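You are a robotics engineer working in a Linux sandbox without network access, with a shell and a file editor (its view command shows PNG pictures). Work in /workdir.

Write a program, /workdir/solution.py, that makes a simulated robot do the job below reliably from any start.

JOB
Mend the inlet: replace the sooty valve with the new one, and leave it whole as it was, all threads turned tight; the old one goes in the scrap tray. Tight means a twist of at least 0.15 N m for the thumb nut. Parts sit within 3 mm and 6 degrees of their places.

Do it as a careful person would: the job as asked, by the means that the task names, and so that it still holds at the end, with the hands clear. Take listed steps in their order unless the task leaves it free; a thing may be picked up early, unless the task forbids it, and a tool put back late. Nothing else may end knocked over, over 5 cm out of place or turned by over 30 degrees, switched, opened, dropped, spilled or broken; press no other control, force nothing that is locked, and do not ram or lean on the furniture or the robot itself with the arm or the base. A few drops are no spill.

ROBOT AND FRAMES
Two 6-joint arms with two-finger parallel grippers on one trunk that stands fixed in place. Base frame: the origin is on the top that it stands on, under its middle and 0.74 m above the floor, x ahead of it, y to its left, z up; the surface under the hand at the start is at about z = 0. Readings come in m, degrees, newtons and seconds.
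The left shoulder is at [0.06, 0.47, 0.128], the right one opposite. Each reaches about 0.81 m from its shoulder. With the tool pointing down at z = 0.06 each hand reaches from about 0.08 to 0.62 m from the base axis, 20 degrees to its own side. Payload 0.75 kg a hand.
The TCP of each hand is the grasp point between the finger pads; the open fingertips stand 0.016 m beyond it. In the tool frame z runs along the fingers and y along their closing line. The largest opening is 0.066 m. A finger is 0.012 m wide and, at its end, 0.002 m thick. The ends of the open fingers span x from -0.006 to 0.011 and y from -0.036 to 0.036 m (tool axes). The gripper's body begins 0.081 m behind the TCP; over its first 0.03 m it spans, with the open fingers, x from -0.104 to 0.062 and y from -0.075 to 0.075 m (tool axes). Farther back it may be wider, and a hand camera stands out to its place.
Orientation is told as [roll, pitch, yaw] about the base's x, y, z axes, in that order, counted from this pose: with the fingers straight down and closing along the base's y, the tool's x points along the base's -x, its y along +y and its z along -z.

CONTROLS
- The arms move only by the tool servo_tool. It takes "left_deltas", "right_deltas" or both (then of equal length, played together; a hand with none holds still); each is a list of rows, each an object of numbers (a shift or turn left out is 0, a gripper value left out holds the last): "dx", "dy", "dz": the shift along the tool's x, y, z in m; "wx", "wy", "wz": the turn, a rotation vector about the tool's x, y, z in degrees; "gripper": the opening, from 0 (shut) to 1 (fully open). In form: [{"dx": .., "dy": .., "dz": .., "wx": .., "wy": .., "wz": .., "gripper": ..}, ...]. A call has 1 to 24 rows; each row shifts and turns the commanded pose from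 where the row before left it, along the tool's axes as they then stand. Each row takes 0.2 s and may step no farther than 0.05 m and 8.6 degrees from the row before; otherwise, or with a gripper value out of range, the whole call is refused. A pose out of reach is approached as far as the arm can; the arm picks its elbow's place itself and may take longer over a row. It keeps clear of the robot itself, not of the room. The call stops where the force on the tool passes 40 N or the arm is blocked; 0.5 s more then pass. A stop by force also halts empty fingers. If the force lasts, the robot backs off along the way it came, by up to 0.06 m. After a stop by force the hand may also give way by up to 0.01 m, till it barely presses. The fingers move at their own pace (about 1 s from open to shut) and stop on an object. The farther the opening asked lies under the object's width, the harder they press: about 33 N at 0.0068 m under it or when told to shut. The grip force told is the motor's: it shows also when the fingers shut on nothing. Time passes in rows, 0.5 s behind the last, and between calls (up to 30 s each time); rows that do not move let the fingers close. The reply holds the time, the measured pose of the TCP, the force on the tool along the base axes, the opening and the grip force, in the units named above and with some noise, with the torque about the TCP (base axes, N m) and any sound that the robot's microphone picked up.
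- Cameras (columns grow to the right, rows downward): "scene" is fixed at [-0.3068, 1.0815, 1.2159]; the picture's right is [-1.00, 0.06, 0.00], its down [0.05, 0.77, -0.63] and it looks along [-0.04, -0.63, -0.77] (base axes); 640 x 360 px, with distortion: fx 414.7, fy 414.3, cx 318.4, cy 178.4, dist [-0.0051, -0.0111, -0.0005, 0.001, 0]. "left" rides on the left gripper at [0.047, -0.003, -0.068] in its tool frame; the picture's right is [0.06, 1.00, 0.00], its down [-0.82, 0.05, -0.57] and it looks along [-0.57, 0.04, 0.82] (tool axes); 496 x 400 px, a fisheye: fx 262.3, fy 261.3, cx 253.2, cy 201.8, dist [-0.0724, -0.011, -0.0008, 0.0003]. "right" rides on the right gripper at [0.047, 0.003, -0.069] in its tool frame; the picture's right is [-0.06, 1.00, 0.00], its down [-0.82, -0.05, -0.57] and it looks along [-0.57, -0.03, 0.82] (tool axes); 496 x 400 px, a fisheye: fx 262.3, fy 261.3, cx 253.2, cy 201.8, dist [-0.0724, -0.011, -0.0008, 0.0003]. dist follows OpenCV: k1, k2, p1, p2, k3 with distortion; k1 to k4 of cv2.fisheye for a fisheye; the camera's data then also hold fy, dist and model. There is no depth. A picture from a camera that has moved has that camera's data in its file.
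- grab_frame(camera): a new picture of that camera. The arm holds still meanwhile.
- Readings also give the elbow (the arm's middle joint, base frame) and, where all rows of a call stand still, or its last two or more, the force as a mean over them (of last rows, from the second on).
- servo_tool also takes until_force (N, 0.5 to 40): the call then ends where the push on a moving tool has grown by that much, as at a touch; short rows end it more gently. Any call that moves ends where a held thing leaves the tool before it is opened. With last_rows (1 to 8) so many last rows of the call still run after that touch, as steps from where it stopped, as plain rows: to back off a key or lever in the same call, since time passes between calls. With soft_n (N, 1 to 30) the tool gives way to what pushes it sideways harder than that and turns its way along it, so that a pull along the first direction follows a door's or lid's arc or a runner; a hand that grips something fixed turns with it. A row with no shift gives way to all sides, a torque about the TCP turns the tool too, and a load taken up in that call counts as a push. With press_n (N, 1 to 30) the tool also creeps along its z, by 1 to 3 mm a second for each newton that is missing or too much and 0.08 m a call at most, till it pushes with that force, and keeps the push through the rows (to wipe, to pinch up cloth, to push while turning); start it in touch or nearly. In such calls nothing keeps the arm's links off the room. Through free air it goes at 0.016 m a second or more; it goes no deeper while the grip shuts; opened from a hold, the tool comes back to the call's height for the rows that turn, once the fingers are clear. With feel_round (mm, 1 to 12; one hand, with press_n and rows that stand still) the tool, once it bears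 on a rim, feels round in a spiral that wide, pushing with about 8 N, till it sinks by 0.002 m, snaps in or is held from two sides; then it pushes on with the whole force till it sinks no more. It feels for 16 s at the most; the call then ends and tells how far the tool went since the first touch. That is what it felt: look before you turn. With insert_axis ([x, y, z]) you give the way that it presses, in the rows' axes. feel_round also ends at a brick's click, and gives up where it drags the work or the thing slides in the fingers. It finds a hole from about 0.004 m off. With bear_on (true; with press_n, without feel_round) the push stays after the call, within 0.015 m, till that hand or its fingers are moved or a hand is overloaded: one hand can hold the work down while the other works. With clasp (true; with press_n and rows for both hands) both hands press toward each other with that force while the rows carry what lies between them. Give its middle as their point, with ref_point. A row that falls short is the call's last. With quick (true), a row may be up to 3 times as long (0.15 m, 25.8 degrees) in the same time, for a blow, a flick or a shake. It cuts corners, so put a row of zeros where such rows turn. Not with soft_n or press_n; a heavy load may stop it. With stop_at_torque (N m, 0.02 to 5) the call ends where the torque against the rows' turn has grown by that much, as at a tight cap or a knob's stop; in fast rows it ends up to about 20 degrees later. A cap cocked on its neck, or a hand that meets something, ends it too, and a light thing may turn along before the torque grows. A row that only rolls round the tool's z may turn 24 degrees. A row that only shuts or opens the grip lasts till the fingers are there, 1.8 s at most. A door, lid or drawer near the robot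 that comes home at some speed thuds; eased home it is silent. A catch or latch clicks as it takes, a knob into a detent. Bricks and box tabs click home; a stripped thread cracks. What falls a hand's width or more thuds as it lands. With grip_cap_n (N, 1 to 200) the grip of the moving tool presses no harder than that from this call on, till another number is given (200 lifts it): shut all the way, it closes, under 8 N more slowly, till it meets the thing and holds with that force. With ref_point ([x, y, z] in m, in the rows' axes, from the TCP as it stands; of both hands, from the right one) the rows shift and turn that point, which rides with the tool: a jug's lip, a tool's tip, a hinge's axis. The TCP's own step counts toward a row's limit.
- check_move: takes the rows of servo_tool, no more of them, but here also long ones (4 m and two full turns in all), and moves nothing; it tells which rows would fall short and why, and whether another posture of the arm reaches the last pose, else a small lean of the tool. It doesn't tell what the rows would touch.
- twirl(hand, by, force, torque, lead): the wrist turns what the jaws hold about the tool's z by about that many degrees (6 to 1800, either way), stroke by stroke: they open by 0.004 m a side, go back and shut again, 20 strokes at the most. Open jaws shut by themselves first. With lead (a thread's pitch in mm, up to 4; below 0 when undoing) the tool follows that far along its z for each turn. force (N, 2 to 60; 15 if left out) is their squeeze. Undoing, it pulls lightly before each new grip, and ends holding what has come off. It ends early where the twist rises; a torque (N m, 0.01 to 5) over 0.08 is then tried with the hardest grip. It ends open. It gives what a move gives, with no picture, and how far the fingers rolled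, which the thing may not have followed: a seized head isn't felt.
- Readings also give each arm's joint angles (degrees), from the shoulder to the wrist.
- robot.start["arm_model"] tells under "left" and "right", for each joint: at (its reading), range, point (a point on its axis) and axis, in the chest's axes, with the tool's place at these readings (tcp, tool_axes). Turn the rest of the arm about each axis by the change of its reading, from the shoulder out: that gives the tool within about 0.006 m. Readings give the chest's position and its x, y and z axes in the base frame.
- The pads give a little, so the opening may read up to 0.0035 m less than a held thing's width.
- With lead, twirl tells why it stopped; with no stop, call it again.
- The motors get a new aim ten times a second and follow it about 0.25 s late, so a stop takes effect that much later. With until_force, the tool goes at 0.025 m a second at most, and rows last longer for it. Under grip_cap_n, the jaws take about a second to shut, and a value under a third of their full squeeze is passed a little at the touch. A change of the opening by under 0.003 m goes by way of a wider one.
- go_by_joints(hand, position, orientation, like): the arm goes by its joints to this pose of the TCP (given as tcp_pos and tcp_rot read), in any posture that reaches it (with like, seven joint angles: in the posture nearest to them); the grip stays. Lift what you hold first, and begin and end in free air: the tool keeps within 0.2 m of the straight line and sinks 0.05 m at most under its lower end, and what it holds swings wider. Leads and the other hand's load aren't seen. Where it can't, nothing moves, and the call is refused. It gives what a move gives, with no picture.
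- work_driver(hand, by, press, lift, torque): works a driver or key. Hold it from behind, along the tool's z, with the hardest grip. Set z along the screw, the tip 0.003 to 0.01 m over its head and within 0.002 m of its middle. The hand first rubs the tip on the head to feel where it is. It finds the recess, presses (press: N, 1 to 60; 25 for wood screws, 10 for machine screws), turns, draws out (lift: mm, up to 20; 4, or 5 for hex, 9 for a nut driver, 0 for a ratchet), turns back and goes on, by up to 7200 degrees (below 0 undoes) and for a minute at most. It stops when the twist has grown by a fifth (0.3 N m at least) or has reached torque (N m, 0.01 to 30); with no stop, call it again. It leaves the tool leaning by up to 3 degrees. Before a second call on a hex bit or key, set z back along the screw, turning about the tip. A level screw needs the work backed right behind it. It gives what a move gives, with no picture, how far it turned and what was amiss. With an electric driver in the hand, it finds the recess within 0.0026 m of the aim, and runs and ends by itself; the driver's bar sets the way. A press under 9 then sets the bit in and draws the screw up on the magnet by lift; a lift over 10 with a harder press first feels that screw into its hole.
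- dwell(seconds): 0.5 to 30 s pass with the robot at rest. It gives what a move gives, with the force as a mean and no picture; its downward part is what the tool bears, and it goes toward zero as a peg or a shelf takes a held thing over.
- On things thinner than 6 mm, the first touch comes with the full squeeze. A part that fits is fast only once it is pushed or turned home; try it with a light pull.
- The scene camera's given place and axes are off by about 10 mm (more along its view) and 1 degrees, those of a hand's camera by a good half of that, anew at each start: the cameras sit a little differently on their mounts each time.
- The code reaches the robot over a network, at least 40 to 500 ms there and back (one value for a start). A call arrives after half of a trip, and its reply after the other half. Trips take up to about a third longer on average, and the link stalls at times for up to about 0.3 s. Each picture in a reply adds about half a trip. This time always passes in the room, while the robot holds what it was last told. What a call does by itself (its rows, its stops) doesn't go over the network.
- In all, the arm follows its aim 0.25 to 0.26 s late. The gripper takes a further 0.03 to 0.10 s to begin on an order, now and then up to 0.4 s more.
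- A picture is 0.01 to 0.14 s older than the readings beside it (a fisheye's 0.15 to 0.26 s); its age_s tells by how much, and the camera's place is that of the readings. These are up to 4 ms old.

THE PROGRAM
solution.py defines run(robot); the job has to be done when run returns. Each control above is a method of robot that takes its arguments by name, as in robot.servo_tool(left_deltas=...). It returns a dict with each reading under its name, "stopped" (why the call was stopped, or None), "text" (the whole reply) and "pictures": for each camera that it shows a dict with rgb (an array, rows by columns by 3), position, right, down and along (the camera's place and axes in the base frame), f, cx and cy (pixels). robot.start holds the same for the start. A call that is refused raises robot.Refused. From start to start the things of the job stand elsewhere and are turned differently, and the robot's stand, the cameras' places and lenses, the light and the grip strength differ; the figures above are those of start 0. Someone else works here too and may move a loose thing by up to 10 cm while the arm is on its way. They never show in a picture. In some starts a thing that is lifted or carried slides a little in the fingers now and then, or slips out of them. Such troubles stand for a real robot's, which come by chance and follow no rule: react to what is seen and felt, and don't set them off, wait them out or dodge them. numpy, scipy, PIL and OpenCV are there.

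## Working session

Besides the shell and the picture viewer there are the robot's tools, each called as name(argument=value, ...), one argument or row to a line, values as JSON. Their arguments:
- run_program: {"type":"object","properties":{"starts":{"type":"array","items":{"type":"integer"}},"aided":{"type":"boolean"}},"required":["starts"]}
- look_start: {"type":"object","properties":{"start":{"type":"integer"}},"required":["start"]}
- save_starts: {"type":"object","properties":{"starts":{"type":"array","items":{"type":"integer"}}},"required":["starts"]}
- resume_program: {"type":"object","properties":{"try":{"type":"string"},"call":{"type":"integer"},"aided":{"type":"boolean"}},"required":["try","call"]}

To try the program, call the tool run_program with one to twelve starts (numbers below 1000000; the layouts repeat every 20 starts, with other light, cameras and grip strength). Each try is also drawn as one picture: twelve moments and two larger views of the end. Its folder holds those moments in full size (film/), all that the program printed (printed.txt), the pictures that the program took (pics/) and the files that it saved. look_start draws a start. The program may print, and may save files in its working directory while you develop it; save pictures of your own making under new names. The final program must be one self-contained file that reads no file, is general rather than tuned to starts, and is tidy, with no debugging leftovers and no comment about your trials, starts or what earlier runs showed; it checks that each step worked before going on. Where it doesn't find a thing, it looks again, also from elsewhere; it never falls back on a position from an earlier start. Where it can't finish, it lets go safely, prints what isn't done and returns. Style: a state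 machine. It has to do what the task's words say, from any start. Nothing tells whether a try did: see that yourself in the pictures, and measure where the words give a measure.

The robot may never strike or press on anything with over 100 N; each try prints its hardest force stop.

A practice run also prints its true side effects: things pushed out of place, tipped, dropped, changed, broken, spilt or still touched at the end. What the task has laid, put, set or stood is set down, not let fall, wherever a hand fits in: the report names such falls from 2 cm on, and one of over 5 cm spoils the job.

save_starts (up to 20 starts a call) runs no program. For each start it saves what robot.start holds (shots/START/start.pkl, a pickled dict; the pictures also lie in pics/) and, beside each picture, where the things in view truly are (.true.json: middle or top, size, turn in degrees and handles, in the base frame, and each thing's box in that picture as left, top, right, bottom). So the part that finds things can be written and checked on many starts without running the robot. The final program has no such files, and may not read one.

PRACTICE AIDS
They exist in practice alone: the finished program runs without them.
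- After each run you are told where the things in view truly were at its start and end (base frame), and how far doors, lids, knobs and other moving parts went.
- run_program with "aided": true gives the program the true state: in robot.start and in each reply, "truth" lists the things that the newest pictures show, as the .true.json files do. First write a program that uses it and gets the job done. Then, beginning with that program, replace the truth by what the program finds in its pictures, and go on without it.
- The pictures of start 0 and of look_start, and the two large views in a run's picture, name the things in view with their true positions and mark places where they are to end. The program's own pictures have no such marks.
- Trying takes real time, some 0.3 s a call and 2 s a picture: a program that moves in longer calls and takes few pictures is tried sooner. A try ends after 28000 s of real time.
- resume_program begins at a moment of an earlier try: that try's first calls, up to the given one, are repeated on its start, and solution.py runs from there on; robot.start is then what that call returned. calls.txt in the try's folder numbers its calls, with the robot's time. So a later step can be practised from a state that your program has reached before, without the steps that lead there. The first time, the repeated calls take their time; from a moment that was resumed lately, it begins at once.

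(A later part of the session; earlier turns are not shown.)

run_program(
  starts=[241,259,258,251,263,75,216,279,278,270,244,222],
  aided=true,
)

```text
start 241: the program ran to its end; ended at 1070 s after 443 calls; force stops 0; side effects: none; picture: runs/029_start241/film.png
truly, at the start (base frame, m): new valve middle [0.205, 0.18, 0.024], turned -6.0 degrees; inlet manifold middle [0.195, 0.02, 0.13], turned -90.0 degrees; thumb nut middle [0.21, 0.058, 0.135], turned -90.0 degrees; thumb nut middle [0.21, -0.018, 0.135], turned -90.0 degrees; sooty valve middle [0.21, 0.02, 0.094], turned -90.0 degrees; scrap tray top [0.16, -0.155, 0.016], turned -90.0 degrees; inlet housing middle [0.21, 0.02, 0.07], turned -90.0 degrees; reed valve leaflet middle [0.455, 0.086, 0.133], turned -87.0 degrees; reed valve board middle [0.21, 0.02, 0.021], turned -90.0 degrees; scrap tray middle [0.16, -0.155, 0.027], turned -90.0 degrees
truly, at the end (base frame, m): new valve middle [0.21, 0.02, 0.094], turned -90.0 degrees; inlet manifold middle [0.196, 0.021, 0.13], turned -90.0 degrees; thumb nut middle [0.21, 0.058, 0.135], turned 118.0 degrees; thumb nut middle [0.21, -0.018, 0.135], turned 65.0 degrees; sooty valve middle [0.161, -0.154, 0.033], turned -90.0 degrees; scrap tray top [0.16, -0.155, 0.016], turned -90.0 degrees; workshop manual middle [0.455, -0.38, 0.009], turned -84.0 degrees; mug middle [0.5, -0.55, 0.048], turned -130.0 degrees; scrap tray middle [0.16, -0.155, 0.027], turned -90.0 degrees
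Done: the new valve is in, both nuts are tight and the sooty valve lies in the scrap tray.
calls 443 pics 78 cpu 97

start 259: the program ran to its end; ended at 1030 s after 462 calls; force stops 0; side effects: none; picture: runs/029_start259/film.png
truly, at the start (base frame, m): new valve middle [0.135, 0.214, 0.021], turned -97.0 degrees; inlet manifold middle [0.245, 0.02, 0.13], turned -90.0 degrees; thumb nut middle [0.26, 0.058, 0.135], turned -90.0 degrees; thumb nut middle [0.26, -0.018, 0.135], turned -90.0 degrees; sooty valve middle [0.26, 0.02, 0.094], turned -90.0 degrees; scrap tray top [0.21, -0.155, 0.016], turned -90.0 degrees; inlet housing middle [0.26, 0.02, 0.07], turned -90.0 degrees; scrap tray middle [0.21, -0.155, 0.027], turned -90.0 degrees; reed valve board middle [0.26, 0.02, 0.021], turned -90.0 degrees; reed valve leaflet middle [0.513, 0.024, 0.133], turned -88.0 degrees
truly, at the end (base frame, m): new valve middle [0.261, 0.021, 0.094], turned 90.0 degrees; inlet manifold middle [0.247, 0.021, 0.13], turned -90.0 degrees; thumb nut middle [0.261, 0.058, 0.135], turned 69.0 degrees; thumb nut middle [0.26, -0.018, 0.135], turned 41.0 degrees; sooty valve middle [0.211, -0.153, 0.033], turned -90.0 degrees; scrap tray top [0.21, -0.155, 0.016], turned -90.0 degrees; workshop manual middle [0.505, -0.38, 0.009], turned -84.0 degrees; mug middle [0.55, -0.55, 0.048], turned -130.0 degrees; scrap tray middle [0.21, -0.155, 0.027], turned -90.0 degrees
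Done: the new valve is in, both nuts are tight and the sooty valve lies in the scrap tray.
calls 462 pics 81 cpu 101

start 258: the program ran to its end; ended at 1101 s after 475 calls; force stops 0; side effects: none; picture: runs/029_start258/film.png
truly, at the start (base frame, m): new valve middle [0.216, 0.131, 0.029], turned -177.0 degrees; inlet manifold middle [0.245, 0.02, 0.13], turned -90.0 degrees; thumb nut middle [0.26, 0.058, 0.135], turned -90.0 degrees; thumb nut middle [0.26, -0.018, 0.135], turned -90.0 degrees; sooty valve middle [0.26, 0.02, 0.094], turned -90.0 degrees; scrap tray top [0.21, -0.155, 0.016], turned -90.0 degrees; inlet housing middle [0.26, 0.02, 0.07], turned -90.0 degrees; scrap tray middle [0.21, -0.155, 0.027], turned -90.0 degrees; reed valve board middle [0.26, 0.02, 0.021], turned -90.0 degrees; reed valve leaflet middle [0.507, -0.008, 0.133], turned -89.0 degrees
truly, at the end (base frame, m): new valve middle [0.26, 0.021, 0.094], turned -90.0 degrees; inlet manifold middle [0.246, 0.021, 0.13], turned -90.0 degrees; thumb nut middle [0.26, 0.059, 0.135], turned -9.0 degrees; thumb nut middle [0.26, -0.017, 0.135], turned 60.0 degrees; sooty valve middle [0.212, -0.154, 0.033], turned -90.0 degrees; scrap tray top [0.21, -0.154, 0.016], turned -90.0 degrees; workshop manual middle [0.505, -0.38, 0.009], turned -84.0 degrees; mug middle [0.55, -0.55, 0.048], turned -130.0 degrees; scrap tray middle [0.21, -0.154, 0.027], turned -90.0 degrees
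Done: the new valve is in, both nuts are tight and the sooty valve lies in the scrap tray.
calls 475 pics 81 cpu 108

start 251: the program ran to its end; ended at 992 s after 446 calls; force stops 0; side effects: none; picture: runs/029_start251/film.png
truly, at the start (base frame, m): new valve middle [0.086, 0.134, 0.012], turned -92.0 degrees; inlet manifold middle [0.245, -0.03, 0.13], turned -90.0 degrees; thumb nut middle [0.26, 0.008, 0.135], turned -90.0 degrees; thumb nut middle [0.26, -0.068, 0.135], turned -90.0 degrees; sooty valve middle [0.26, -0.03, 0.094], turned -90.0 degrees; scrap tray top [0.21, -0.205, 0.016], turned -90.0 degrees; scrap tray middle [0.21, -0.205, 0.027], turned -90.0 degrees; inlet housing middle [0.26, -0.03, 0.07], turned -90.0 degrees; reed valve board middle [0.26, -0.03, 0.021], turned -90.0 degrees; reed valve leaflet middle [0.508, -0.009, 0.133], turned -91.0 degrees; workshop manual middle [0.505, -0.43, 0.009], turned -84.0 degrees
truly, at the end (base frame, m): new valve middle [0.26, -0.03, 0.094], turned -90.0 degrees; inlet manifold middle [0.246, -0.03, 0.13], turned -90.0 degrees; thumb nut middle [0.261, 0.008, 0.135], turned 64.0 degrees; thumb nut middle [0.26, -0.068, 0.135], turned 57.0 degrees; sooty valve middle [0.212, -0.202, 0.033], turned -90.0 degrees; scrap tray top [0.21, -0.205, 0.016], turned -90.0 degrees; workshop manual middle [0.505, -0.43, 0.009], turned -84.0 degrees; mug middle [0.55, -0.6, 0.048], turned -130.0 degrees; scrap tray middle [0.21, -0.205, 0.027], turned -90.0 degrees
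Done: the new valve is in, both nuts are tight and the sooty valve lies in the scrap tray.
calls 446 pics 74 cpu 88

start 263: the program ran to its end; ended at 1018 s after 440 calls; force stops 0; side effects: none; picture: runs/029_start263/film.png
truly, at the start (base frame, m): new valve middle [0.215, 0.238, 0.024], turned 43.0 degrees; inlet manifold middle [0.295, 0.02, 0.13], turned -90.0 degrees; thumb nut middle [0.31, 0.058, 0.135], turned -90.0 degrees; thumb nut middle [0.31, -0.018, 0.135], turned -90.0 degrees; sooty valve middle [0.31, 0.02, 0.094], turned -90.0 degrees; scrap tray top [0.26, -0.155, 0.016], turned -90.0 degrees; inlet housing middle [0.31, 0.02, 0.07], turned -90.0 degrees; scrap tray middle [0.26, -0.155, 0.027], turned -90.0 degrees; reed valve board middle [0.31, 0.02, 0.021], turned -90.0 degrees; reed valve leaflet middle [0.567, 0.043, 0.133], turned -91.0 degrees
truly, at the end (base frame, m): new valve middle [0.311, 0.021, 0.094], turned -90.0 degrees; inlet manifold middle [0.297, 0.021, 0.13], turned -90.0 degrees; thumb nut middle [0.311, 0.058, 0.135], turned 114.0 degrees; thumb nut middle [0.311, -0.018, 0.135], turned 111.0 degrees; sooty valve middle [0.263, -0.151, 0.033], turned -90.0 degrees; scrap tray top [0.26, -0.155, 0.016], turned -90.0 degrees; workshop manual middle [0.555, -0.38, 0.009], turned -84.0 degrees; mug middle [0.6, -0.55, 0.048], turned -130.0 degrees; scrap tray middle [0.26, -0.155, 0.027], turned -90.0 degrees
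Done: the new valve is in, both nuts are tight and the sooty valve lies in the scrap tray.
calls 440 pics 72 cpu 87

start 75: the program ran to its end; ended at 1559 s after 621 calls; force stops 0; side effects: none; picture: runs/029_start75/film.png
truly, at the start (base frame, m): new valve middle [0.223, 0.206, 0.024], turned -142.0 degrees; inlet manifold middle [0.246, -0.03, 0.13], turned -90.0 degrees; thumb nut middle [0.26, 0.008, 0.135], turned -90.0 degrees; thumb nut middle [0.26, -0.068, 0.135], turned -90.0 degrees; sooty valve middle [0.26, -0.03, 0.094], turned -90.0 degrees; scrap tray top [0.21, -0.205, 0.016], turned -90.0 degrees; inlet housing middle [0.26, -0.03, 0.07], turned -90.0 degrees; reed valve board middle [0.26, -0.03, 0.021], turned -90.0 degrees; reed valve leaflet middle [0.507, 0.008, 0.133], turned -91.0 degrees; scrap tray middle [0.21, -0.205, 0.027], turned -90.0 degrees
truly, at the end (base frame, m): new valve middle [0.261, -0.028, 0.094], turned -90.0 degrees; inlet manifold middle [0.246, -0.028, 0.13], turned -90.0 degrees; thumb nut middle [0.26, -0.067, 0.135], turned 114.0 degrees; thumb nut middle [0.26, 0.009, 0.135], turned 55.0 degrees; sooty valve middle [0.213, -0.202, 0.033], turned -90.0 degrees; scrap tray top [0.21, -0.204, 0.016], turned -90.0 degrees; workshop manual middle [0.505, -0.43, 0.009], turned -84.0 degrees; mug middle [0.55, -0.6, 0.048], turned -130.0 degrees; scrap tray middle [0.21, -0.204, 0.027], turned -90.0 degrees
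fit_valve: the new valve does not go over the studs
Done: the new valve is in, both nuts are tight and the sooty valve lies in the scrap tray.
calls 621 pics 112 cpu 121

start 216: the program ran to its end; ended at 1171 s after 499 calls; force stops 0; side effects: none; picture: runs/029_start216/film.png
truly, at the start (base frame, m): new valve middle [0.087, 0.05, 0.012], turned 100.0 degrees; inlet manifold middle [0.245, 0.02, 0.13], turned -90.0 degrees; thumb nut middle [0.26, 0.058, 0.135], turned -90.0 degrees; thumb nut middle [0.26, -0.018, 0.135], turned -90.0 degrees; sooty valve middle [0.26, 0.02, 0.094], turned -90.0 degrees; scrap tray top [0.21, -0.155, 0.016], turned -90.0 degrees; inlet housing middle [0.26, 0.02, 0.07], turned -90.0 degrees; scrap tray middle [0.21, -0.155, 0.027], turned -90.0 degrees; reed valve board middle [0.26, 0.02, 0.021], turned -90.0 degrees; reed valve leaflet middle [0.504, 0.045, 0.133], turned -91.0 degrees
truly, at the end (base frame, m): new valve middle [0.261, 0.018, 0.094], turned -90.0 degrees; inlet manifold middle [0.246, 0.018, 0.13], turned -90.0 degrees; thumb nut middle [0.26, 0.057, 0.135], turned 135.0 degrees; thumb nut middle [0.26, -0.019, 0.135], turned 57.0 degrees; sooty valve middle [0.21, -0.153, 0.033], turned -90.0 degrees; scrap tray top [0.211, -0.155, 0.016], turned -90.0 degrees; workshop manual middle [0.505, -0.38, 0.009], turned -84.0 degrees; mug middle [0.55, -0.55, 0.048], turned -130.0 degrees; scrap tray middle [0.211, -0.155, 0.027], turned -90.0 degrees
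start_nut: the thumb nut has slipped
recover: the right arm was stopped: stopped in row 1 (left hand): the held thing left the tool; the commanded pose is now the measured one
Done: the new valve is in, both nuts are tight and the sooty valve lies in the scrap tray.
calls 499 pics 89 cpu 114

start 279: the program ran to its end; ended at 1112 s after 447 calls; force stops 0; side effects: none; picture: runs/029_start279/film.png
truly, at the start (base frame, m): new valve middle [0.135, 0.214, 0.021], turned -97.0 degrees; inlet manifold middle [0.245, 0.02, 0.13], turned -90.0 degrees; thumb nut middle [0.26, 0.058, 0.135], turned -90.0 degrees; thumb nut middle [0.26, -0.018, 0.135], turned -90.0 degrees; sooty valve middle [0.26, 0.02, 0.094], turned -90.0 degrees; scrap tray top [0.21, -0.155, 0.016], turned -90.0 degrees; inlet housing middle [0.26, 0.02, 0.07], turned -90.0 degrees; scrap tray middle [0.21, -0.155, 0.027], turned -90.0 degrees; reed valve board middle [0.26, 0.02, 0.021], turned -90.0 degrees; reed valve leaflet middle [0.513, 0.024, 0.133], turned -88.0 degrees
truly, at the end (base frame, m): new valve middle [0.26, 0.02, 0.094], turned 90.0 degrees; inlet manifold middle [0.246, 0.02, 0.13], turned -90.0 degrees; thumb nut middle [0.26, 0.058, 0.135], turned 67.0 degrees; thumb nut middle [0.26, -0.018, 0.135], turned 54.0 degrees; sooty valve middle [0.212, -0.153, 0.033], turned -89.0 degrees; scrap tray top [0.21, -0.154, 0.016], turned -90.0 degrees; workshop manual middle [0.505, -0.38, 0.009], turned -84.0 degrees; mug middle [0.55, -0.55, 0.048], turned -130.0 degrees; scrap tray middle [0.21, -0.154, 0.027], turned -90.0 degrees
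Done: the new valve is in, both nuts are tight and the sooty valve lies in the scrap tray.
calls 447 pics 73 cpu 100

start 278: the program ran to its end; ended at 1098 s after 505 calls; force stops 0; side effects: none; picture: runs/029_start278/film.png
truly, at the start (base frame, m): new valve middle [0.216, 0.131, 0.029], turned -177.0 degrees; inlet manifold middle [0.245, 0.02, 0.13], turned -90.0 degrees; thumb nut middle [0.26, 0.058, 0.135], turned -90.0 degrees; thumb nut middle [0.26, -0.018, 0.135], turned -90.0 degrees; sooty valve middle [0.26, 0.02, 0.094], turned -90.0 degrees; scrap tray top [0.21, -0.155, 0.016], turned -90.0 degrees; inlet housing middle [0.26, 0.02, 0.07], turned -90.0 degrees; scrap tray middle [0.21, -0.155, 0.027], turned -90.0 degrees; reed valve board middle [0.26, 0.02, 0.021], turned -90.0 degrees; reed valve leaflet middle [0.507, -0.008, 0.133], turned -89.0 degrees
truly, at the end (base frame, m): new valve middle [0.26, 0.021, 0.094], turned 89.0 degrees; inlet manifold middle [0.245, 0.021, 0.13], turned -91.0 degrees; thumb nut middle [0.26, 0.059, 0.135], turned 123.0 degrees; thumb nut middle [0.26, -0.017, 0.135], turned 56.0 degrees; sooty valve middle [0.212, -0.153, 0.033], turned -90.0 degrees; scrap tray top [0.21, -0.154, 0.016], turned -90.0 degrees; workshop manual middle [0.505, -0.38, 0.009], turned -84.0 degrees; mug middle [0.55, -0.55, 0.048], turned -130.0 degrees; scrap tray middle [0.21, -0.154, 0.027], turned -90.0 degrees
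Done: the new valve is in, both nuts are tight and the sooty valve lies in the scrap tray.
calls 505 pics 89 cpu 108

start 270: the program ran to its end; ended at 1095 s after 472 calls; force stops 0; side effects: none; picture: runs/029_start270/film.png
truly, at the start (base frame, m): new valve middle [0.38, 0.165, 0.024], turned 30.0 degrees; inlet manifold middle [0.345, 0.02, 0.13], turned -90.0 degrees; thumb nut middle [0.36, 0.058, 0.135], turned -90.0 degrees; thumb nut middle [0.36, -0.018, 0.135], turned -90.0 degrees; sooty valve middle [0.36, 0.02, 0.094], turned -90.0 degrees; scrap tray top [0.31, -0.155, 0.016], turned -90.0 degrees; scrap tray middle [0.31, -0.155, 0.027], turned -90.0 degrees; inlet housing middle [0.36, 0.02, 0.07], turned -90.0 degrees; reed valve board middle [0.36, 0.02, 0.021], turned -90.0 degrees; reed valve leaflet middle [0.614, 0.015, 0.133], turned -89.0 degrees
truly, at the end (base frame, m): new valve middle [0.361, 0.019, 0.094], turned 90.0 degrees; inlet manifold middle [0.346, 0.019, 0.13], turned -90.0 degrees; thumb nut middle [0.36, 0.058, 0.135], turned 115.0 degrees; thumb nut middle [0.36, -0.018, 0.135], turned 50.0 degrees; sooty valve middle [0.312, -0.15, 0.033], turned -89.0 degrees; scrap tray top [0.31, -0.155, 0.016], turned -90.0 degrees; scrap tray middle [0.31, -0.155, 0.027], turned -90.0 degrees; workshop manual middle [0.605, -0.38, 0.009], turned -84.0 degrees; mug middle [0.65, -0.55, 0.048], turned -130.0 degrees
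Done: the new valve is in, both nuts are tight and the sooty valve lies in the scrap tray.
calls 472 pics 78 cpu 110

start 244: the program ran to its end; ended at 1055 s after 438 calls; force stops 0; side effects: none; picture: runs/029_start244/film.png
truly, at the start (base frame, m): new valve middle [0.342, 0.258, 0.024], turned 152.0 degrees; inlet manifold middle [0.295, 0.02, 0.13], turned -90.0 degrees; thumb nut middle [0.31, 0.058, 0.135], turned -90.0 degrees; thumb nut middle [0.31, -0.018, 0.135], turned -90.0 degrees; sooty valve middle [0.31, 0.02, 0.094], turned -90.0 degrees; scrap tray top [0.26, -0.155, 0.016], turned -90.0 degrees; inlet housing middle [0.31, 0.02, 0.07], turned -90.0 degrees; scrap tray middle [0.26, -0.155, 0.027], turned -90.0 degrees; reed valve board middle [0.31, 0.02, 0.021], turned -90.0 degrees; reed valve leaflet middle [0.551, 0.028, 0.133], turned -91.0 degrees
truly, at the end (base frame, m): new valve middle [0.311, 0.021, 0.094], turned -90.0 degrees; inlet manifold middle [0.297, 0.02, 0.13], turned -90.0 degrees; thumb nut middle [0.31, 0.058, 0.135], turned 43.0 degrees; thumb nut middle [0.31, -0.018, 0.135], turned 55.0 degrees; sooty valve middle [0.263, -0.154, 0.033], turned -90.0 degrees; scrap tray top [0.26, -0.155, 0.016], turned -90.0 degrees; workshop manual middle [0.555, -0.38, 0.009], turned -84.0 degrees; mug middle [0.6, -0.55, 0.048], turned -130.0 degrees; scrap tray middle [0.26, -0.155, 0.027], turned -90.0 degrees
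Done: the new valve is in, both nuts are tight and the sooty valve lies in the scrap tray.
calls 438 pics 72 cpu 84

start 222: the program ran to its end; ended at 1207 s after 493 calls; force stops 0; side effects: none; picture: runs/029_start222/film.png
truly, at the start (base frame, m): new valve middle [0.082, 0.172, 0.021], turned 110.0 degrees; inlet manifold middle [0.196, -0.03, 0.13], turned -90.0 degrees; thumb nut middle [0.21, 0.008, 0.135], turned -90.0 degrees; thumb nut middle [0.21, -0.068, 0.135], turned -90.0 degrees; sooty valve middle [0.21, -0.03, 0.094], turned -90.0 degrees; scrap tray top [0.16, -0.205, 0.016], turned -90.0 degrees; inlet housing middle [0.21, -0.03, 0.07], turned -90.0 degrees; reed valve leaflet middle [0.452, -0.079, 0.133], turned -89.0 degrees; reed valve board middle [0.21, -0.03, 0.021], turned -90.0 degrees; scrap tray middle [0.16, -0.205, 0.027], turned -90.0 degrees; workshop manual middle [0.455, -0.43, 0.009], turned -84.0 degrees
truly, at the end (base frame, m): new valve middle [0.21, -0.029, 0.094], turned -90.0 degrees; inlet manifold middle [0.195, -0.029, 0.13], turned -90.0 degrees; thumb nut middle [0.21, 0.009, 0.135], turned -71.0 degrees; thumb nut middle [0.21, -0.067, 0.135], turned 67.0 degrees; sooty valve middle [0.16, -0.203, 0.033], turned -90.0 degrees; scrap tray top [0.16, -0.204, 0.016], turned -90.0 degrees; workshop manual middle [0.455, -0.43, 0.009], turned -84.0 degrees; mug middle [0.5, -0.6, 0.048], turned -130.0 degrees; scrap tray middle [0.16, -0.204, 0.027], turned -90.0 degrees
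survey: the left arm finds no clear way
Done: the new valve is in, both nuts are tight and the sooty valve lies in the scrap tray.
calls 493 pics 83 cpu 134
```

```bash
cd /workdir; grep -v "  fit\|none at" runs/029_start222/notes.txt | head -n 30 | cut -c1-170; echo; echo 75; grep -n "== fit_valve" runs/029_start75/notes.txt; awk '/== fit_valve/{c++} c==1' runs/029_start75/notes.txt | grep -v "none at" | head -n 130 | cut -c1-150
```

```text
0 == find_bench
0 == survey
0 detour left None top None [-62. 38. 16. 0. 126. -62.] [-2. -21. 100. 0. 102. -2.] cpu 27.6
0 TROUBLE the left arm finds no clear way
0 == recover
6 == survey
8 look r 165/199 165/199 165/199 corr [17.4 -0.6 2.7 0.1 4.2 0.8] slid [0. 0. 0.] at [43 -71 237]
10 look r 198/238 corr [0.2 1.1 0. -0.3 0.1 0.] slid [0. 0. 0.] at [-1 -57 199]
13 look l 183/210 corr [-2.7 6.8 -0.6 -1.9 -1.3 -0.5] slid [0. 0. 0.] at [35 52 232]
15 look l 182/226 corr [0.3 3.1 -0.7 0.1 0. 0.1] slid [0. 0. 0.] at [0 62 197]
15 == search
18 look r 95/122 corr [-3.6 0. 0.2 0. 0. 0.] slid [0. 0. 0.] at [-54 -291 230]
18 fit scrap tray 66/78 moved [0.3 3. 5.2 0.4 0.1 0.] tilt 0
18 fit scrap tray 65/78 moved [-0.3 3.2 -6.8 0.4 0.3 0.] tilt 1
18 fit scrap tray 55/64 moved [1.9 2.9 -5.5 0.5 0.4 -14.9] tilt 1
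18 fit scrap tray 38/45 moved [-3.7 0.8 -1.9 -0.8 0.2 14.8] tilt 1
18 found scrap tray True [-49.7 -172. 5.2 0.4 0.1 0.]
18 == search
21 look l 105/121 corr [5.4 4.1 3.1 0. 0. 0.2] slid [0. 0. 0.] at [-82 275 233]
21 found new valve False [-30. 170. 0. 0. 0. 0.]
21 == search
24 look l 37/41 corr [1.1 -1.4 0.5 -0.1 -0.1 0.1] slid [0. 0. 0.] at [70 225 225]
24 found new valve False [-30. 170. 0. 0. 0. 0.]
24 == search
26 look l 75/89 corr [-0.4 2.3 -1.1 0.3 0.1 -0.2] slid [0. 0. 0.] at [-146 257 139]
26 fit new valve 27/48 moved [-1.8 -0.3 -0.5 -1.2 4.8 4.8] tilt 75
26 found new valve True [-136.1 200.4 22.2 13.2 -74.2 16.7]
26 == unscrew
26 plan thumb nut right g3 [0. 38. 117.] to [70. -160. 12.] cpu 1.2
29 look r 186/214 corr [0.6 0.4 0.5 0.1 0. 0.] slid [0. 0. 0.] at [3 37 181]

75
133:184 == fit_valve
304:346 == fit_valve
184 == fit_valve
184 plan new valve left g93 [-40. 244. 30.] to [-0. -0. 104.] cpu 1.0
189 look l 3/3 corr [0. 0. 0. 0. 0. 0.] slid [0. 0. 0.] at [-62 275 63]
189 fit new valve 162/175 moved [-0.6 1.4 1.9 -0.3 0.7 -1.2] tilt 51
196 close 0.0461 0.046
199 look l 0/0 corr [0. 0. 0. 0. 0. 0.] slid [0. 0. 0.] at [-35 265 64]
199 fit new valve 194/241 moved [0.9 1.4 1.4 -3.2 1.7 0.5] tilt 52
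199 hold 0.0455 [3.1 0.2 -0.9 0.3 2.6 -3.2]
203 look l 6/13 corr [0. 0. 0. 0. 0. 0.] slid [0. 0. 0.] at [-9 -63 185]
205 look l 10/16 corr [0. 0. 0. 0. 0. 0.] slid [0. 0. 0.] at [-1 -17 151]
205 fit new valve 202/239 moved [0. 0.1 -0.1 -0.2 -0.4 -0.2] tilt 1
205 fit new valve 203/239 moved [0. 0.1 -0.1 -0.2 -0.4 -0.2] tilt 0
205 hold 0.0455 [3.2 0. -0.9 0. 2.4 -2.9]
207 look l 10/18 corr [0. 0. 0. 0. 0. 0.] slid [0. 0. 0.] at [-1 -16 145]
207 fit new valve 191/230 moved [0. 0. 0. 0. 0. 0.] tilt 0
207 fit new valve 191/230 moved [0. 0. 0. 0. 0. 0.] tilt 0
207 hold 0.0455 [3.3 0. -0.9 0. 2.4 -2.9]
213 over [-0.2 1.2 5.4 0. -0.1 -0.3]
215 look l 11/18 corr [0. 0. 0. 0. 0. 0.] slid [0. 0. 0.] at [0 -18 144]
215 fit new valve 193/231 moved [0. 0. 0.1 0.2 0.1 -0.1] tilt 1
215 fit new valve 193/231 moved [0. 0. 0.1 0.2 0.1 -0.1] tilt 1
215 hold 0.0454 [3.2 0. -0.9 0.1 2.5 -2.8]
215 seen [0.6 -2.3 3.5 -1. -0.3 0.1] felt 3.4
217 look l 10/17 corr [0. 0. 0. 0. 0. 0.] slid [0. 0. 0.] at [-2 -15 147]
217 fit new valve 198/232 moved [0. 0. 0. 0. 0. 0.] tilt 0
217 fit new valve 198/232 moved [0. 0. 0. 0. 0. 0.] tilt 0
217 hold 0.0454 [3.2 0. -0.9 0.1 2.5 -2.8]
223 over [-1.5 1.7 6.4 0. 0.1 0.]
225 look l 12/20 corr [0. 0. 0. 0. 0. 0.] slid [0. 0. 0.] at [-1 -18 143]
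225 fit new valve 193/230 moved [0. 0. 0. 0. -0.1 -0.1] tilt 1
225 fit new valve 193/230 moved [0. 0. 0. 0. -0.1 -0.1] tilt 1
225 hold 0.0454 [3.2 0. -0.9 0.1 2.5 -2.8]
225 seen [-0.6 -2.3 3. -1.5 -0.2 -0.1] felt 3.0
227 look l 11/17 corr [0. 0. 0. 0. 0. 0.] slid [0. 0. 0.] at [0 -15 150]
227 fit new valve 195/233 moved [0. 0. 0. 0. 0. -0.1] tilt 0
227 fit new valve 194/231 moved [0. 0. 0. 0. -0.1 -0.1] tilt 0
227 hold 0.0454 [3.2 0. -0.9 0.1 2.5 -2.6]
233 over [0.9 0.8 4.7 0.1 0. 0.1]
235 look l 11/19 corr [0. 0. 0. 0. 0. 0.] slid [0. 0. 0.] at [1 -16 141]
235 fit new valve 192/239 moved [0.1 0.1 0.2 0.6 -0.4 -0.1] tilt 0
235 fit new valve 193/239 moved [0.1 0.1 0.2 0.6 -0.4 -0.1] tilt 0
235 hold 0.0454 [3.1 -0.1 -0.9 -0.2 3.1 -2.3]
235 seen [1.2 -0.4 0.9 0.1 -0.4 0.1] felt 0.7
237 look l 10/17 corr [0. 0. 0. 0. 0. 0.] slid [0. 0. 0.] at [0 -15 145]
237 fit new valve 202/240 moved [0.1 0. 0. 0. 0.4 0.1] tilt 1
237 fit new valve 202/240 moved [0.1 0. 0. 0. 0.4 0.1] tilt 1
237 hold 0.0454 [3.1 0.1 -0.8 0.1 3.2 -2.5]
240 over [-1. 0.1 5.3 0. -0.1 0.1]
242 look l 11/18 corr [0. 0. 0. 0. 0. 0.] slid [0. 0. 0.] at [-1 -18 144]
242 fit new valve 191/238 moved [0. 0. 0. 0. 0.1 -0.1] tilt 1
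242 fit new valve 191/238 moved [0. 0. 0. 0. 0.1 -0.1] tilt 1
242 hold 0.0452 [3.1 0. -0.8 0.2 3.1 -2.5]
242 seen [-0.1 -2.4 3.5 -1. -0.3 0.] felt 3.5
244 look l 10/16 corr [0. 0. 0. 0. 0. 0.] slid [0. 0. 0.] at [-1 -15 148]
244 fit new valve 198/238 moved [0. 0. 0. 0. -0.2 0.] tilt 0
244 fit new valve 199/238 moved [0. 0. 0. 0. -0.1 0.] tilt 0
244 hold 0.0452 [3.1 0. -0.9 0.1 3.1 -2.4]
247 over [0.2 1.6 5.5 -0.1 0.1 0.3]
249 look l 12/18 corr [0. 0. 0. 0. 0. 0.] slid [0. 0. 0.] at [1 -15 141]
249 fit new valve 186/238 moved [0. 0. 0.2 0.6 -0.5 -0.1] tilt 1
249 fit new valve 187/237 moved [0. 0. 0.2 0.6 -0.5 -0.1] tilt 1
249 hold 0.0452 [3. -0.1 -0.9 -0.3 3.7 -2.1]
249 seen [1.2 0.5 0.8 -0.1 -0.8 0.1] felt 0.5
251 look l 10/17 corr [0. 0. 0. 0. 0. 0.] slid [0. 0. 0.] at [0 -16 149]
251 fit new valve 194/238 moved [0. 0. 0. 0.1 0.2 0.] tilt 0
251 fit new valve 195/238 moved [0. 0. 0. 0.1 0.1 0.] tilt 0
251 hold 0.0452 [3. 0. -0.9 -0.2 3.8 -2.2]
257 over [-0.8 0.4 5.5 0.1 0.2 0.1]
259 look l 12/20 corr [0. 0. 0. 0. 0. 0.] slid [0. 0. 0.] at [-1 -16 140]
259 fit new valve 195/238 moved [0.1 0. 0.2 0.4 -0.1 -0.1] tilt 0
259 fit new valve 193/239 moved [0.1 0. 0.2 0.4 -0.1 -0.1] tilt 0
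259 hold 0.0452 [2.9 0. -1. -0.2 4.3 -2.]
259 seen [-0.6 -0.5 0.6 0. 0. -0.1] felt 0.4
261 look l 10/17 corr [0. 0. 0. 0. 0. 0.] slid [0. 0. 0.] at [0 -16 145]
261 fit new valve 191/238 moved [0. 0. 0. 0. 0.1 0.] tilt 0
261 fit new valve 193/238 moved [0. 0. 0. 0. 0.1 0.] tilt 0
261 hold 0.0452 [2.8 0. -1. 0. 4.2 -2.1]
261 over [0.2 0.3 5.4 0.3 0.2 -0.1]
263 look l 13/21 corr [0. 0. 0. 0. 0. 0.] slid [0. 0. 0.] at [1 -19 143]
263 fit new valve 198/239 moved [0. 0. 0. 0.1 -0.2 0.] tilt 1
263 fit new valve 198/238 moved [0. 0. 0. 0.1 -0.2 0.] tilt 1
263 hold 0.0452 [2.9 -0.1 -0.9 -0.2 4.3 -1.9]
263 seen [1.3 -3.8 3.2 -1.1 -0.6 0.] felt 3.2
265 look l 11/18 corr [0. 0. 0. 0. 0. 0.] slid [0. 0. 0.] at [0 -16 146]
265 fit new valve 192/238 moved [0. 0. 0. 0. 0.2 0.] tilt 0
265 fit new valve 193/238 moved [0. 0. 0. 0. 0.2 0.] tilt 0
265 hold 0.0452 [2.9 0. -0.9 0. 4.3 -2.]
269 over [-0.3 2.4 6.5 -0.1 -0.2 0.2]
271 look l 12/20 corr [0. 0. 0. 0. 0. 0.] slid [0. 0. 0.] at [-1 -15 141]
271 fit new valve 198/238 moved [0. 0. 0.1 0.2 0. -0.1] tilt 1
271 fit new valve 199/238 moved [0. 0. 0.1 0.2 0. -0.1] tilt 1
271 hold 0.0452 [2.8 0. -0.9 0. 4.5 -1.9]
271 seen [-0.5 0.8 1.4 -0.7 -0.1 0.1] felt 1.3
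273 look l 10/16 corr [0. 0. 0. 0. 0. 0.] slid [0. 0. 0.] at [0 -15 149]
273 fit new valve 191/238 moved [0. 0. 0. 0.1 -0.3 0.] tilt 0
273 fit new valve 189/238 moved [0. 0. 0. 0.1 -0.2 0.] tilt 0
273 hold 0.0452 [2.8 0. -0.9 -0.3 4.6 -1.9]
278 over [-1.1 -0.9 5.8 -0.1 0.1 0.]
280 look l 12/19 corr [0. 0. 0. 0. 0. 0.] slid [0. 0. 0.] at [0 -20 143]
280 fit new valve 194/238 moved [0. 0. 0. 0. 0.1 -0.1] tilt 1
280 fit new valve 196/238 moved [0. 0. 0. 0. 0.1 -0.1] tilt 1
280 hold 0.0452 [2.8 0. -0.9 -0.1 4.6 -1.8]
280 seen [0.6 -4.2 3.3 -1.2 -0.2 0.2] felt 3.3
282 look l 12/18 corr [0. 0. 0. 0. 0. 0.] slid [0. 0. 0.] at [-1 -16 147]
282 fit new valve 190/238 moved [0. 0. 0. 0. 0. 0.] tilt 0
282 fit new valve 190/238 moved [0. 0. 0. 0. -0.1 0.] tilt 0
282 hold 0.0452 [2.8 0. -0.9 -0.2 4.6 -1.8]
288 over [2.1 1.8 6.2 -0.1 -0.2 0.]
290 look l 12/18 corr [0. 0. 0. 0. 0. 0.] slid [0. 0. 0.] at [2 -16 140]
290 fit new valve 191/240 moved [0.1 0.1 0.3 0.9 0.2 -0.1] tilt 0
290 fit new valve 193/240 moved [0.1 0.1 0.3 0.9 0.2 -0.1] tilt 0
290 hold 0.0452 [2.6 0.1 -1. 0. 5.5 -1.8]
290 seen [2.2 -0.1 0.7 0. 0.1 0.3] felt 0.4
292 look l 11/17 corr [0. 0. 0. 0. 0. 0.] slid [0. 0. 0.] at [-1 -14 144]
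292 fit new valve 184/241 moved [0. 0. 0. 0. 0. -0.1] tilt 1
292 fit new valve 185/241 moved [0. 0. 0. 0. 0. -0.1] tilt 1
292 hold 0.0452 [2.6 0.1 -1. 0.1 5.5 -1.8]
295 over [-2.5 0.3 5.4 0. 0. -0.1]
297 look l 13/20 corr [0. 0. 0. 0. 0. 0.] slid [0. 0. 0.] at [-3 -18 143]
297 fit new valve 193/241 moved [0. 0. 0. 0.1 -0.1 -0.1] tilt 1
297 fit new valve 192/241 moved [0. 0. 0. 0.1 0. -0.1] tilt 1
297 hold 0.0452 [2.6 0. -1. 0. 5.6 -1.7]
297 seen [-2.3 -2.6 3.4 -1. -0.1 -0.1] felt 3.4
299 look l 10/15 corr [0. 0. 0. 0. 0. 0.] slid [0. 0. 0.] at [0 -16 149]
299 fit new valve 198/240 moved [0. 0. 0. 0. 0. 0.1] tilt 0
299 fit new valve 198/240 moved [0. 0. 0. 0. 0. 0.1] tilt 0
299 hold 0.0452 [2.6 0.1 -0.9 0. 5.5 -1.8]
305 over [2.1 -0.4 3.4 0. -0.2 0.4]
307 look l 13/21 corr [0. 0. 0. 0. 0. 0.] slid [0. 0. 0.] at [2 -16 140]
307 fit new valve 198/240 moved [0. 0.1 0.3 0.8 -0.1 -0.2] tilt 0
```

```bash
cd /workdir; python3 dev/show.py 029_start75 203 205 -c 2 2>&1 | tail -n 3; sed -n 1,30p dev/show.py; awk '/== fit_valve/{c++} c==2' runs/029_start75/notes.txt | grep -v "none at\|  fit" | head -n 24 | cut -c1-150; for d in runs/029*; do echo $d; awk '/== fit_valve/{c++} /== fit_manifold/{c=0} c>=1' $d/notes.txt | grep "look\|over\|plan" | head -n 12| awk '{ if ($2=="look") printf "%s ", $4; else if ($2=="plan") printf "[%s %s %s %s] ",$5,$6,$10,$11; else printf "| " }'; echo; done
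```

```text
"""python3 dev/show.py RUN ids [-s scale] [-c cols] [-k crop] : pictures with the last fits drawn"""
import sys,glob,pickle,cv2,numpy as np,argparse
sys.path.insert(0,'/workdir/dev')
from mont import mont
a=argparse.ArgumentParser();a.add_argument('run');a.add_argument('ids',nargs='*');a.add_argument('-c',type=int,default=3);a.add_argument('-s',type=float,default=1.3);a.add_argument('-k',type=int,nargs=4);a.add_argument('-n',action='store_true');a.add_argument('-o',default='tmp/m.png');a.add_argument('-m',type=int,default=3)
a=a.parse_args()
d=sorted(glob.glob('runs/%s*'%a.run))[0]
L=pickle.load(open(d+'/log.pkl','rb'))
fs=sorted(glob.glob(d+'/pics/*.png'),key=lambda f:int(f.split('/')[-1].split('_')[0]))
num=lambda f:int(f.split('/')[-1].split('_')[0])
calls=[c[0] for c in L['calls'] if c[1]=='grab_frame'];fs=[f for f in fs if num(f)>0];order=dict(zip(fs,calls));fs=list(order);num=order.get
if a.ids: fs=[f for i in a.ids for f in fs if int(i.split('-')[0])<=num(f)<=int(i.split('-')[-1])]
ims=[];s=a.s
for f in fs:
    im=cv2.resize(cv2.imread(f),None,fx=s,fy=s,interpolation=cv2.INTER_CUBIC)
    F=[x for x in L['fits'] if x['id'] and x['id'][0]==num(f) and x.get('keep',True)][-a.m:]
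    if not a.n:
      for x in F:
        for p in x['all']: cv2.circle(im,tuple(((p+.5)*s-.5).round().astype(int)),1,(255,0,255),-1)
        for p,e in zip(x['px'],x['misses']): cv2.circle(im,tuple(((p+.5)*s-.5).round().astype(int)),1,(0,255,0) if abs(e)<1 else (0,255,255) if e>0 else (0,0,255),-1)
    if a.k: im=im[int(a.k[1]*s):int(a.k[3]*s),int(a.k[0]*s):int(a.k[2]*s)].copy()
    cv2.putText(im,str(num(f))+f.split('_')[-1][0]+' '+' '.join('%d/%d'%(x['good'],x['sought']) for x in F),(3,14),0,0.5,(0,255,255),1)
    ims.append(im)
mont(ims,a.o,a.c)
346 == fit_valve
346 plan new valve left g61 [-1. 329. 26.] to [-0. -0. 104.] cpu 1.6
348 look l 30/35 corr [-0.7 0. 0.7 -0.2 0. 0.1] slid [0.1 0. -0.1] at [0 333 80]
348 fit new valve 0/159 moved [0. 0. 0. 0. 0. 0.] tilt 1
348 fit new valve 136/142 moved [-1.8 1.1 2.3 0.4 1. 1.1] tilt 50
348 fit new valve 75/79 moved [-4.9 2.8 5.8 -2.7 -11.9 1.1] tilt 133
348 fit new valve 85/111 moved [3.7 -2.2 -7.8 -4.8 -23.8 1.4] tilt 24
348 fit new valve 79/80 moved [0.4 -0.9 0.7 3.8 15.5 0.8] tilt 126
348 fit new valve 108/111 moved [3.4 -1.8 -5.3 -4.1 -21.9 1.5] tilt 47
348 fit new valve 135/142 moved [1.6 0.4 -2.3 7.5 28.3 1.2] tilt 51
348 fit new valve 78/84 moved [3.6 0.3 -6.4 0.7 -20.9 -12.9] tilt 46
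348 fit new valve 58/105 moved [1.9 0.1 -9. -1.7 -3.4 -14.7] tilt 4
348 fit new valve 78/79 moved [-0.5 0.4 0. -1. -3.1 -0.2] tilt 127
348 plan new valve left g39 [80. 359. 19.] right g57 [-101. 202. 128.] to [-0. -0. 104.] cpu 13.3
352 look l 0/0 corr [0. 0. 0. 0. 0. 0.] slid [0. 0. 0.] at [124 399 65]
352 fit new valve 64/76 moved [-1.1 -2. -1.5 -0.1 -0.8 0.2] tilt 51
355 close 0.0064 0.007
358 look l 0/0 corr [0. 0. 0. 0. 0. 0.] slid [0. 0. 0.] at [96 391 59]
358 fit new valve 68/95 moved [0. 1.1 -0.2 -0.2 -0.1 0.1] tilt 50
358 fit new valve 68/95 moved [-0.1 1.2 -0.3 -0.2 0. 0.] tilt 50
358 hold 0.0064 [-0.8 0.1 -0.4 0.1 0.2 0.1]
364 look r 8/8 corr [0. 0. 0. 0. 0. 0.] slid [0. 0. 0.] at [-78 166 154]
364 fit new valve 147/168 moved [-0.1 -1.7 1.2 -0.6 1.3 0.8] tilt 45
366 look r 0/0 corr [0. 0. 0. 0. 0. 0.] slid [0. 0. 0.] at [-85 179 152]
runs/029_start216
[right g34 left g57] 45/46 7/9 5/7 3/7 0/0 18/20 62/63 58/59 | 67/68 61/62 
runs/029_start222
[left g19 right g60] 36/44 14/19 10/10 5/5 0/0 49/51 50/52 39/40 | 44/55 92/96 
runs/029_start241
[left g39 right g57] 39/40 40/40 25/26 21/21 15/15 41/41 64/64 66/66 | 86/88 109/111 
runs/029_start244
[left g85 to [-0.] 23/27 9/18 32/32 1/1 1/1 | 29/30 0/0 | 31/32 95/99 
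runs/029_start251
[right g34 left g62] 0/0 0/0 0/0 0/0 0/0 42/43 64/66 61/64 | 63/70 88/97 
runs/029_start258
[left g11 right g61] 31/36 33/55 70/73 80/84 65/68 2/2 8/8 8/8 | 9/9 8/8 
runs/029_start259
[left g48 right g58] 0/0 0/0 18/24 22/27 0/0 40/45 53/55 55/56 | 55/58 97/102 
runs/029_start263
[left g48 right g58] 0/0 0/0 13/14 10/12 0/0 23/26 42/44 41/42 | 45/48 91/96 
runs/029_start270
[right g36 left g58] 33/42 14/47 50/58 33/34 14/16 30/31 39/40 41/42 | 45/46 92/97 
runs/029_start278
[left g11 right g61] 34/41 [left g42 right g67] 64/96 63/86 66/72 53/60 25/25 18/18 20/20 19/19 | 
runs/029_start279
[left g48 right g58] 0/0 0/0 22/23 11/11 2/2 31/32 21/21 23/23 | 45/46 97/104 
runs/029_start75
[left g93 to [-0.] 3/3 0/0 6/13 10/16 10/18 | 11/18 10/17 | 12/20 11/17 
```

View /workdir/tmp/m.png

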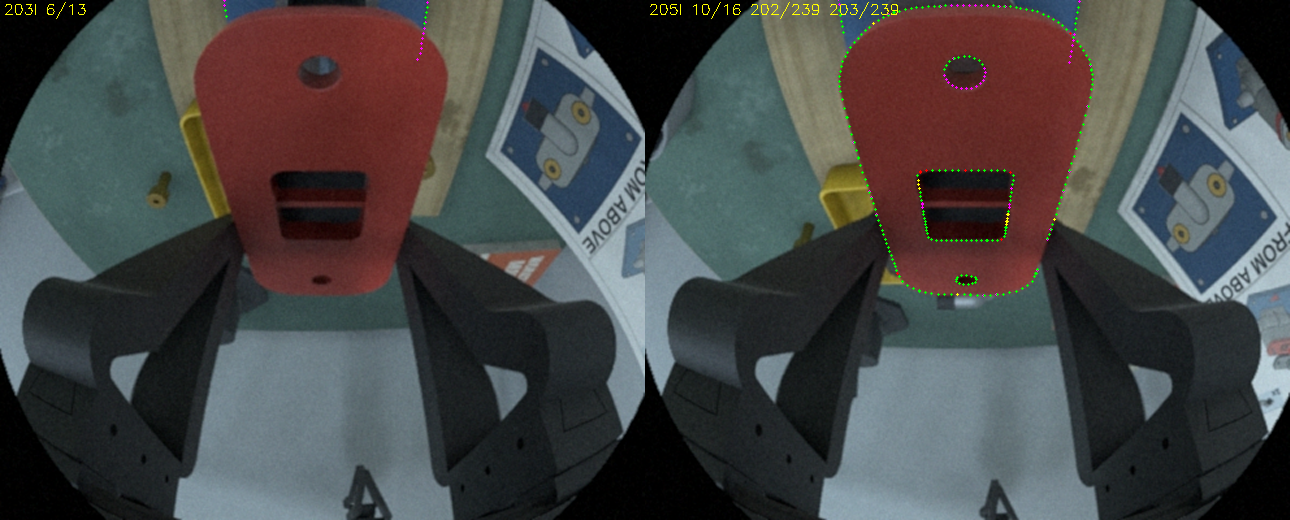

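```bash
cd /workdir; sed -n 1,40p dev/t36.py; sed -n 1,60p dev/lib.py
```

```text
from mock import *
from t21 import upgrade
for f in sys.argv[1:]:
    job,_=load(f); upgrade(job); os.chdir('/tmp/mock'); job.errands=[]
    nut=next(n for n in job.nuts if not job.seated(n))
    print(go(job,lambda st:job.seated(nut)))
    print('\n'.join(x[:110] for x in LOG['notes'] if ' plan ' in x and 'none' not in x))
import glob,os,pickle,json,sys
sys.path.insert(0,'/workdir/dev')
for _f in sorted(glob.glob('/workdir/src/*.py')): exec(compile(open(_f).read(),_f,'exec'))
np.set_printoptions(linewidth=200,suppress=True,precision=4)
from mont import mont
def loadpic(f):
    j=json.load(open(f[:-4]+'.json')); j['rgb']=cv2.imread(f)[:,:,::-1].copy(); return j
def drawfit(v,fits,s=2,lines=None):
    im=cv2.resize(np.clip(v.rgb[:,:,::-1],0,255).astype(np.uint8),None,fx=s,fy=s,interpolation=cv2.INTER_CUBIC)
    for f in fits:
        if lines:
            for l in lines(inverse(f.T)[:3,3]):
                for a in v.pixels(apply(f.T,l[0])): cv2.circle(im,tuple(((a+.5)*s-.5).round().astype(int)),1,(255,0,255),-1)
        for a,e in zip(v.pixels(apply(f.T,f.points)),f.misses):
            cv2.circle(im,tuple(((a+.5)*s-.5).round().astype(int)),1,(0,255,0) if abs(e)<.7 else (0,255,255) if e>0 else (0,0,255),-1)
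    return im
def mm(x): return np.r_[x[:3]*1e3,np.degrees(x[3:])].round(2)
```

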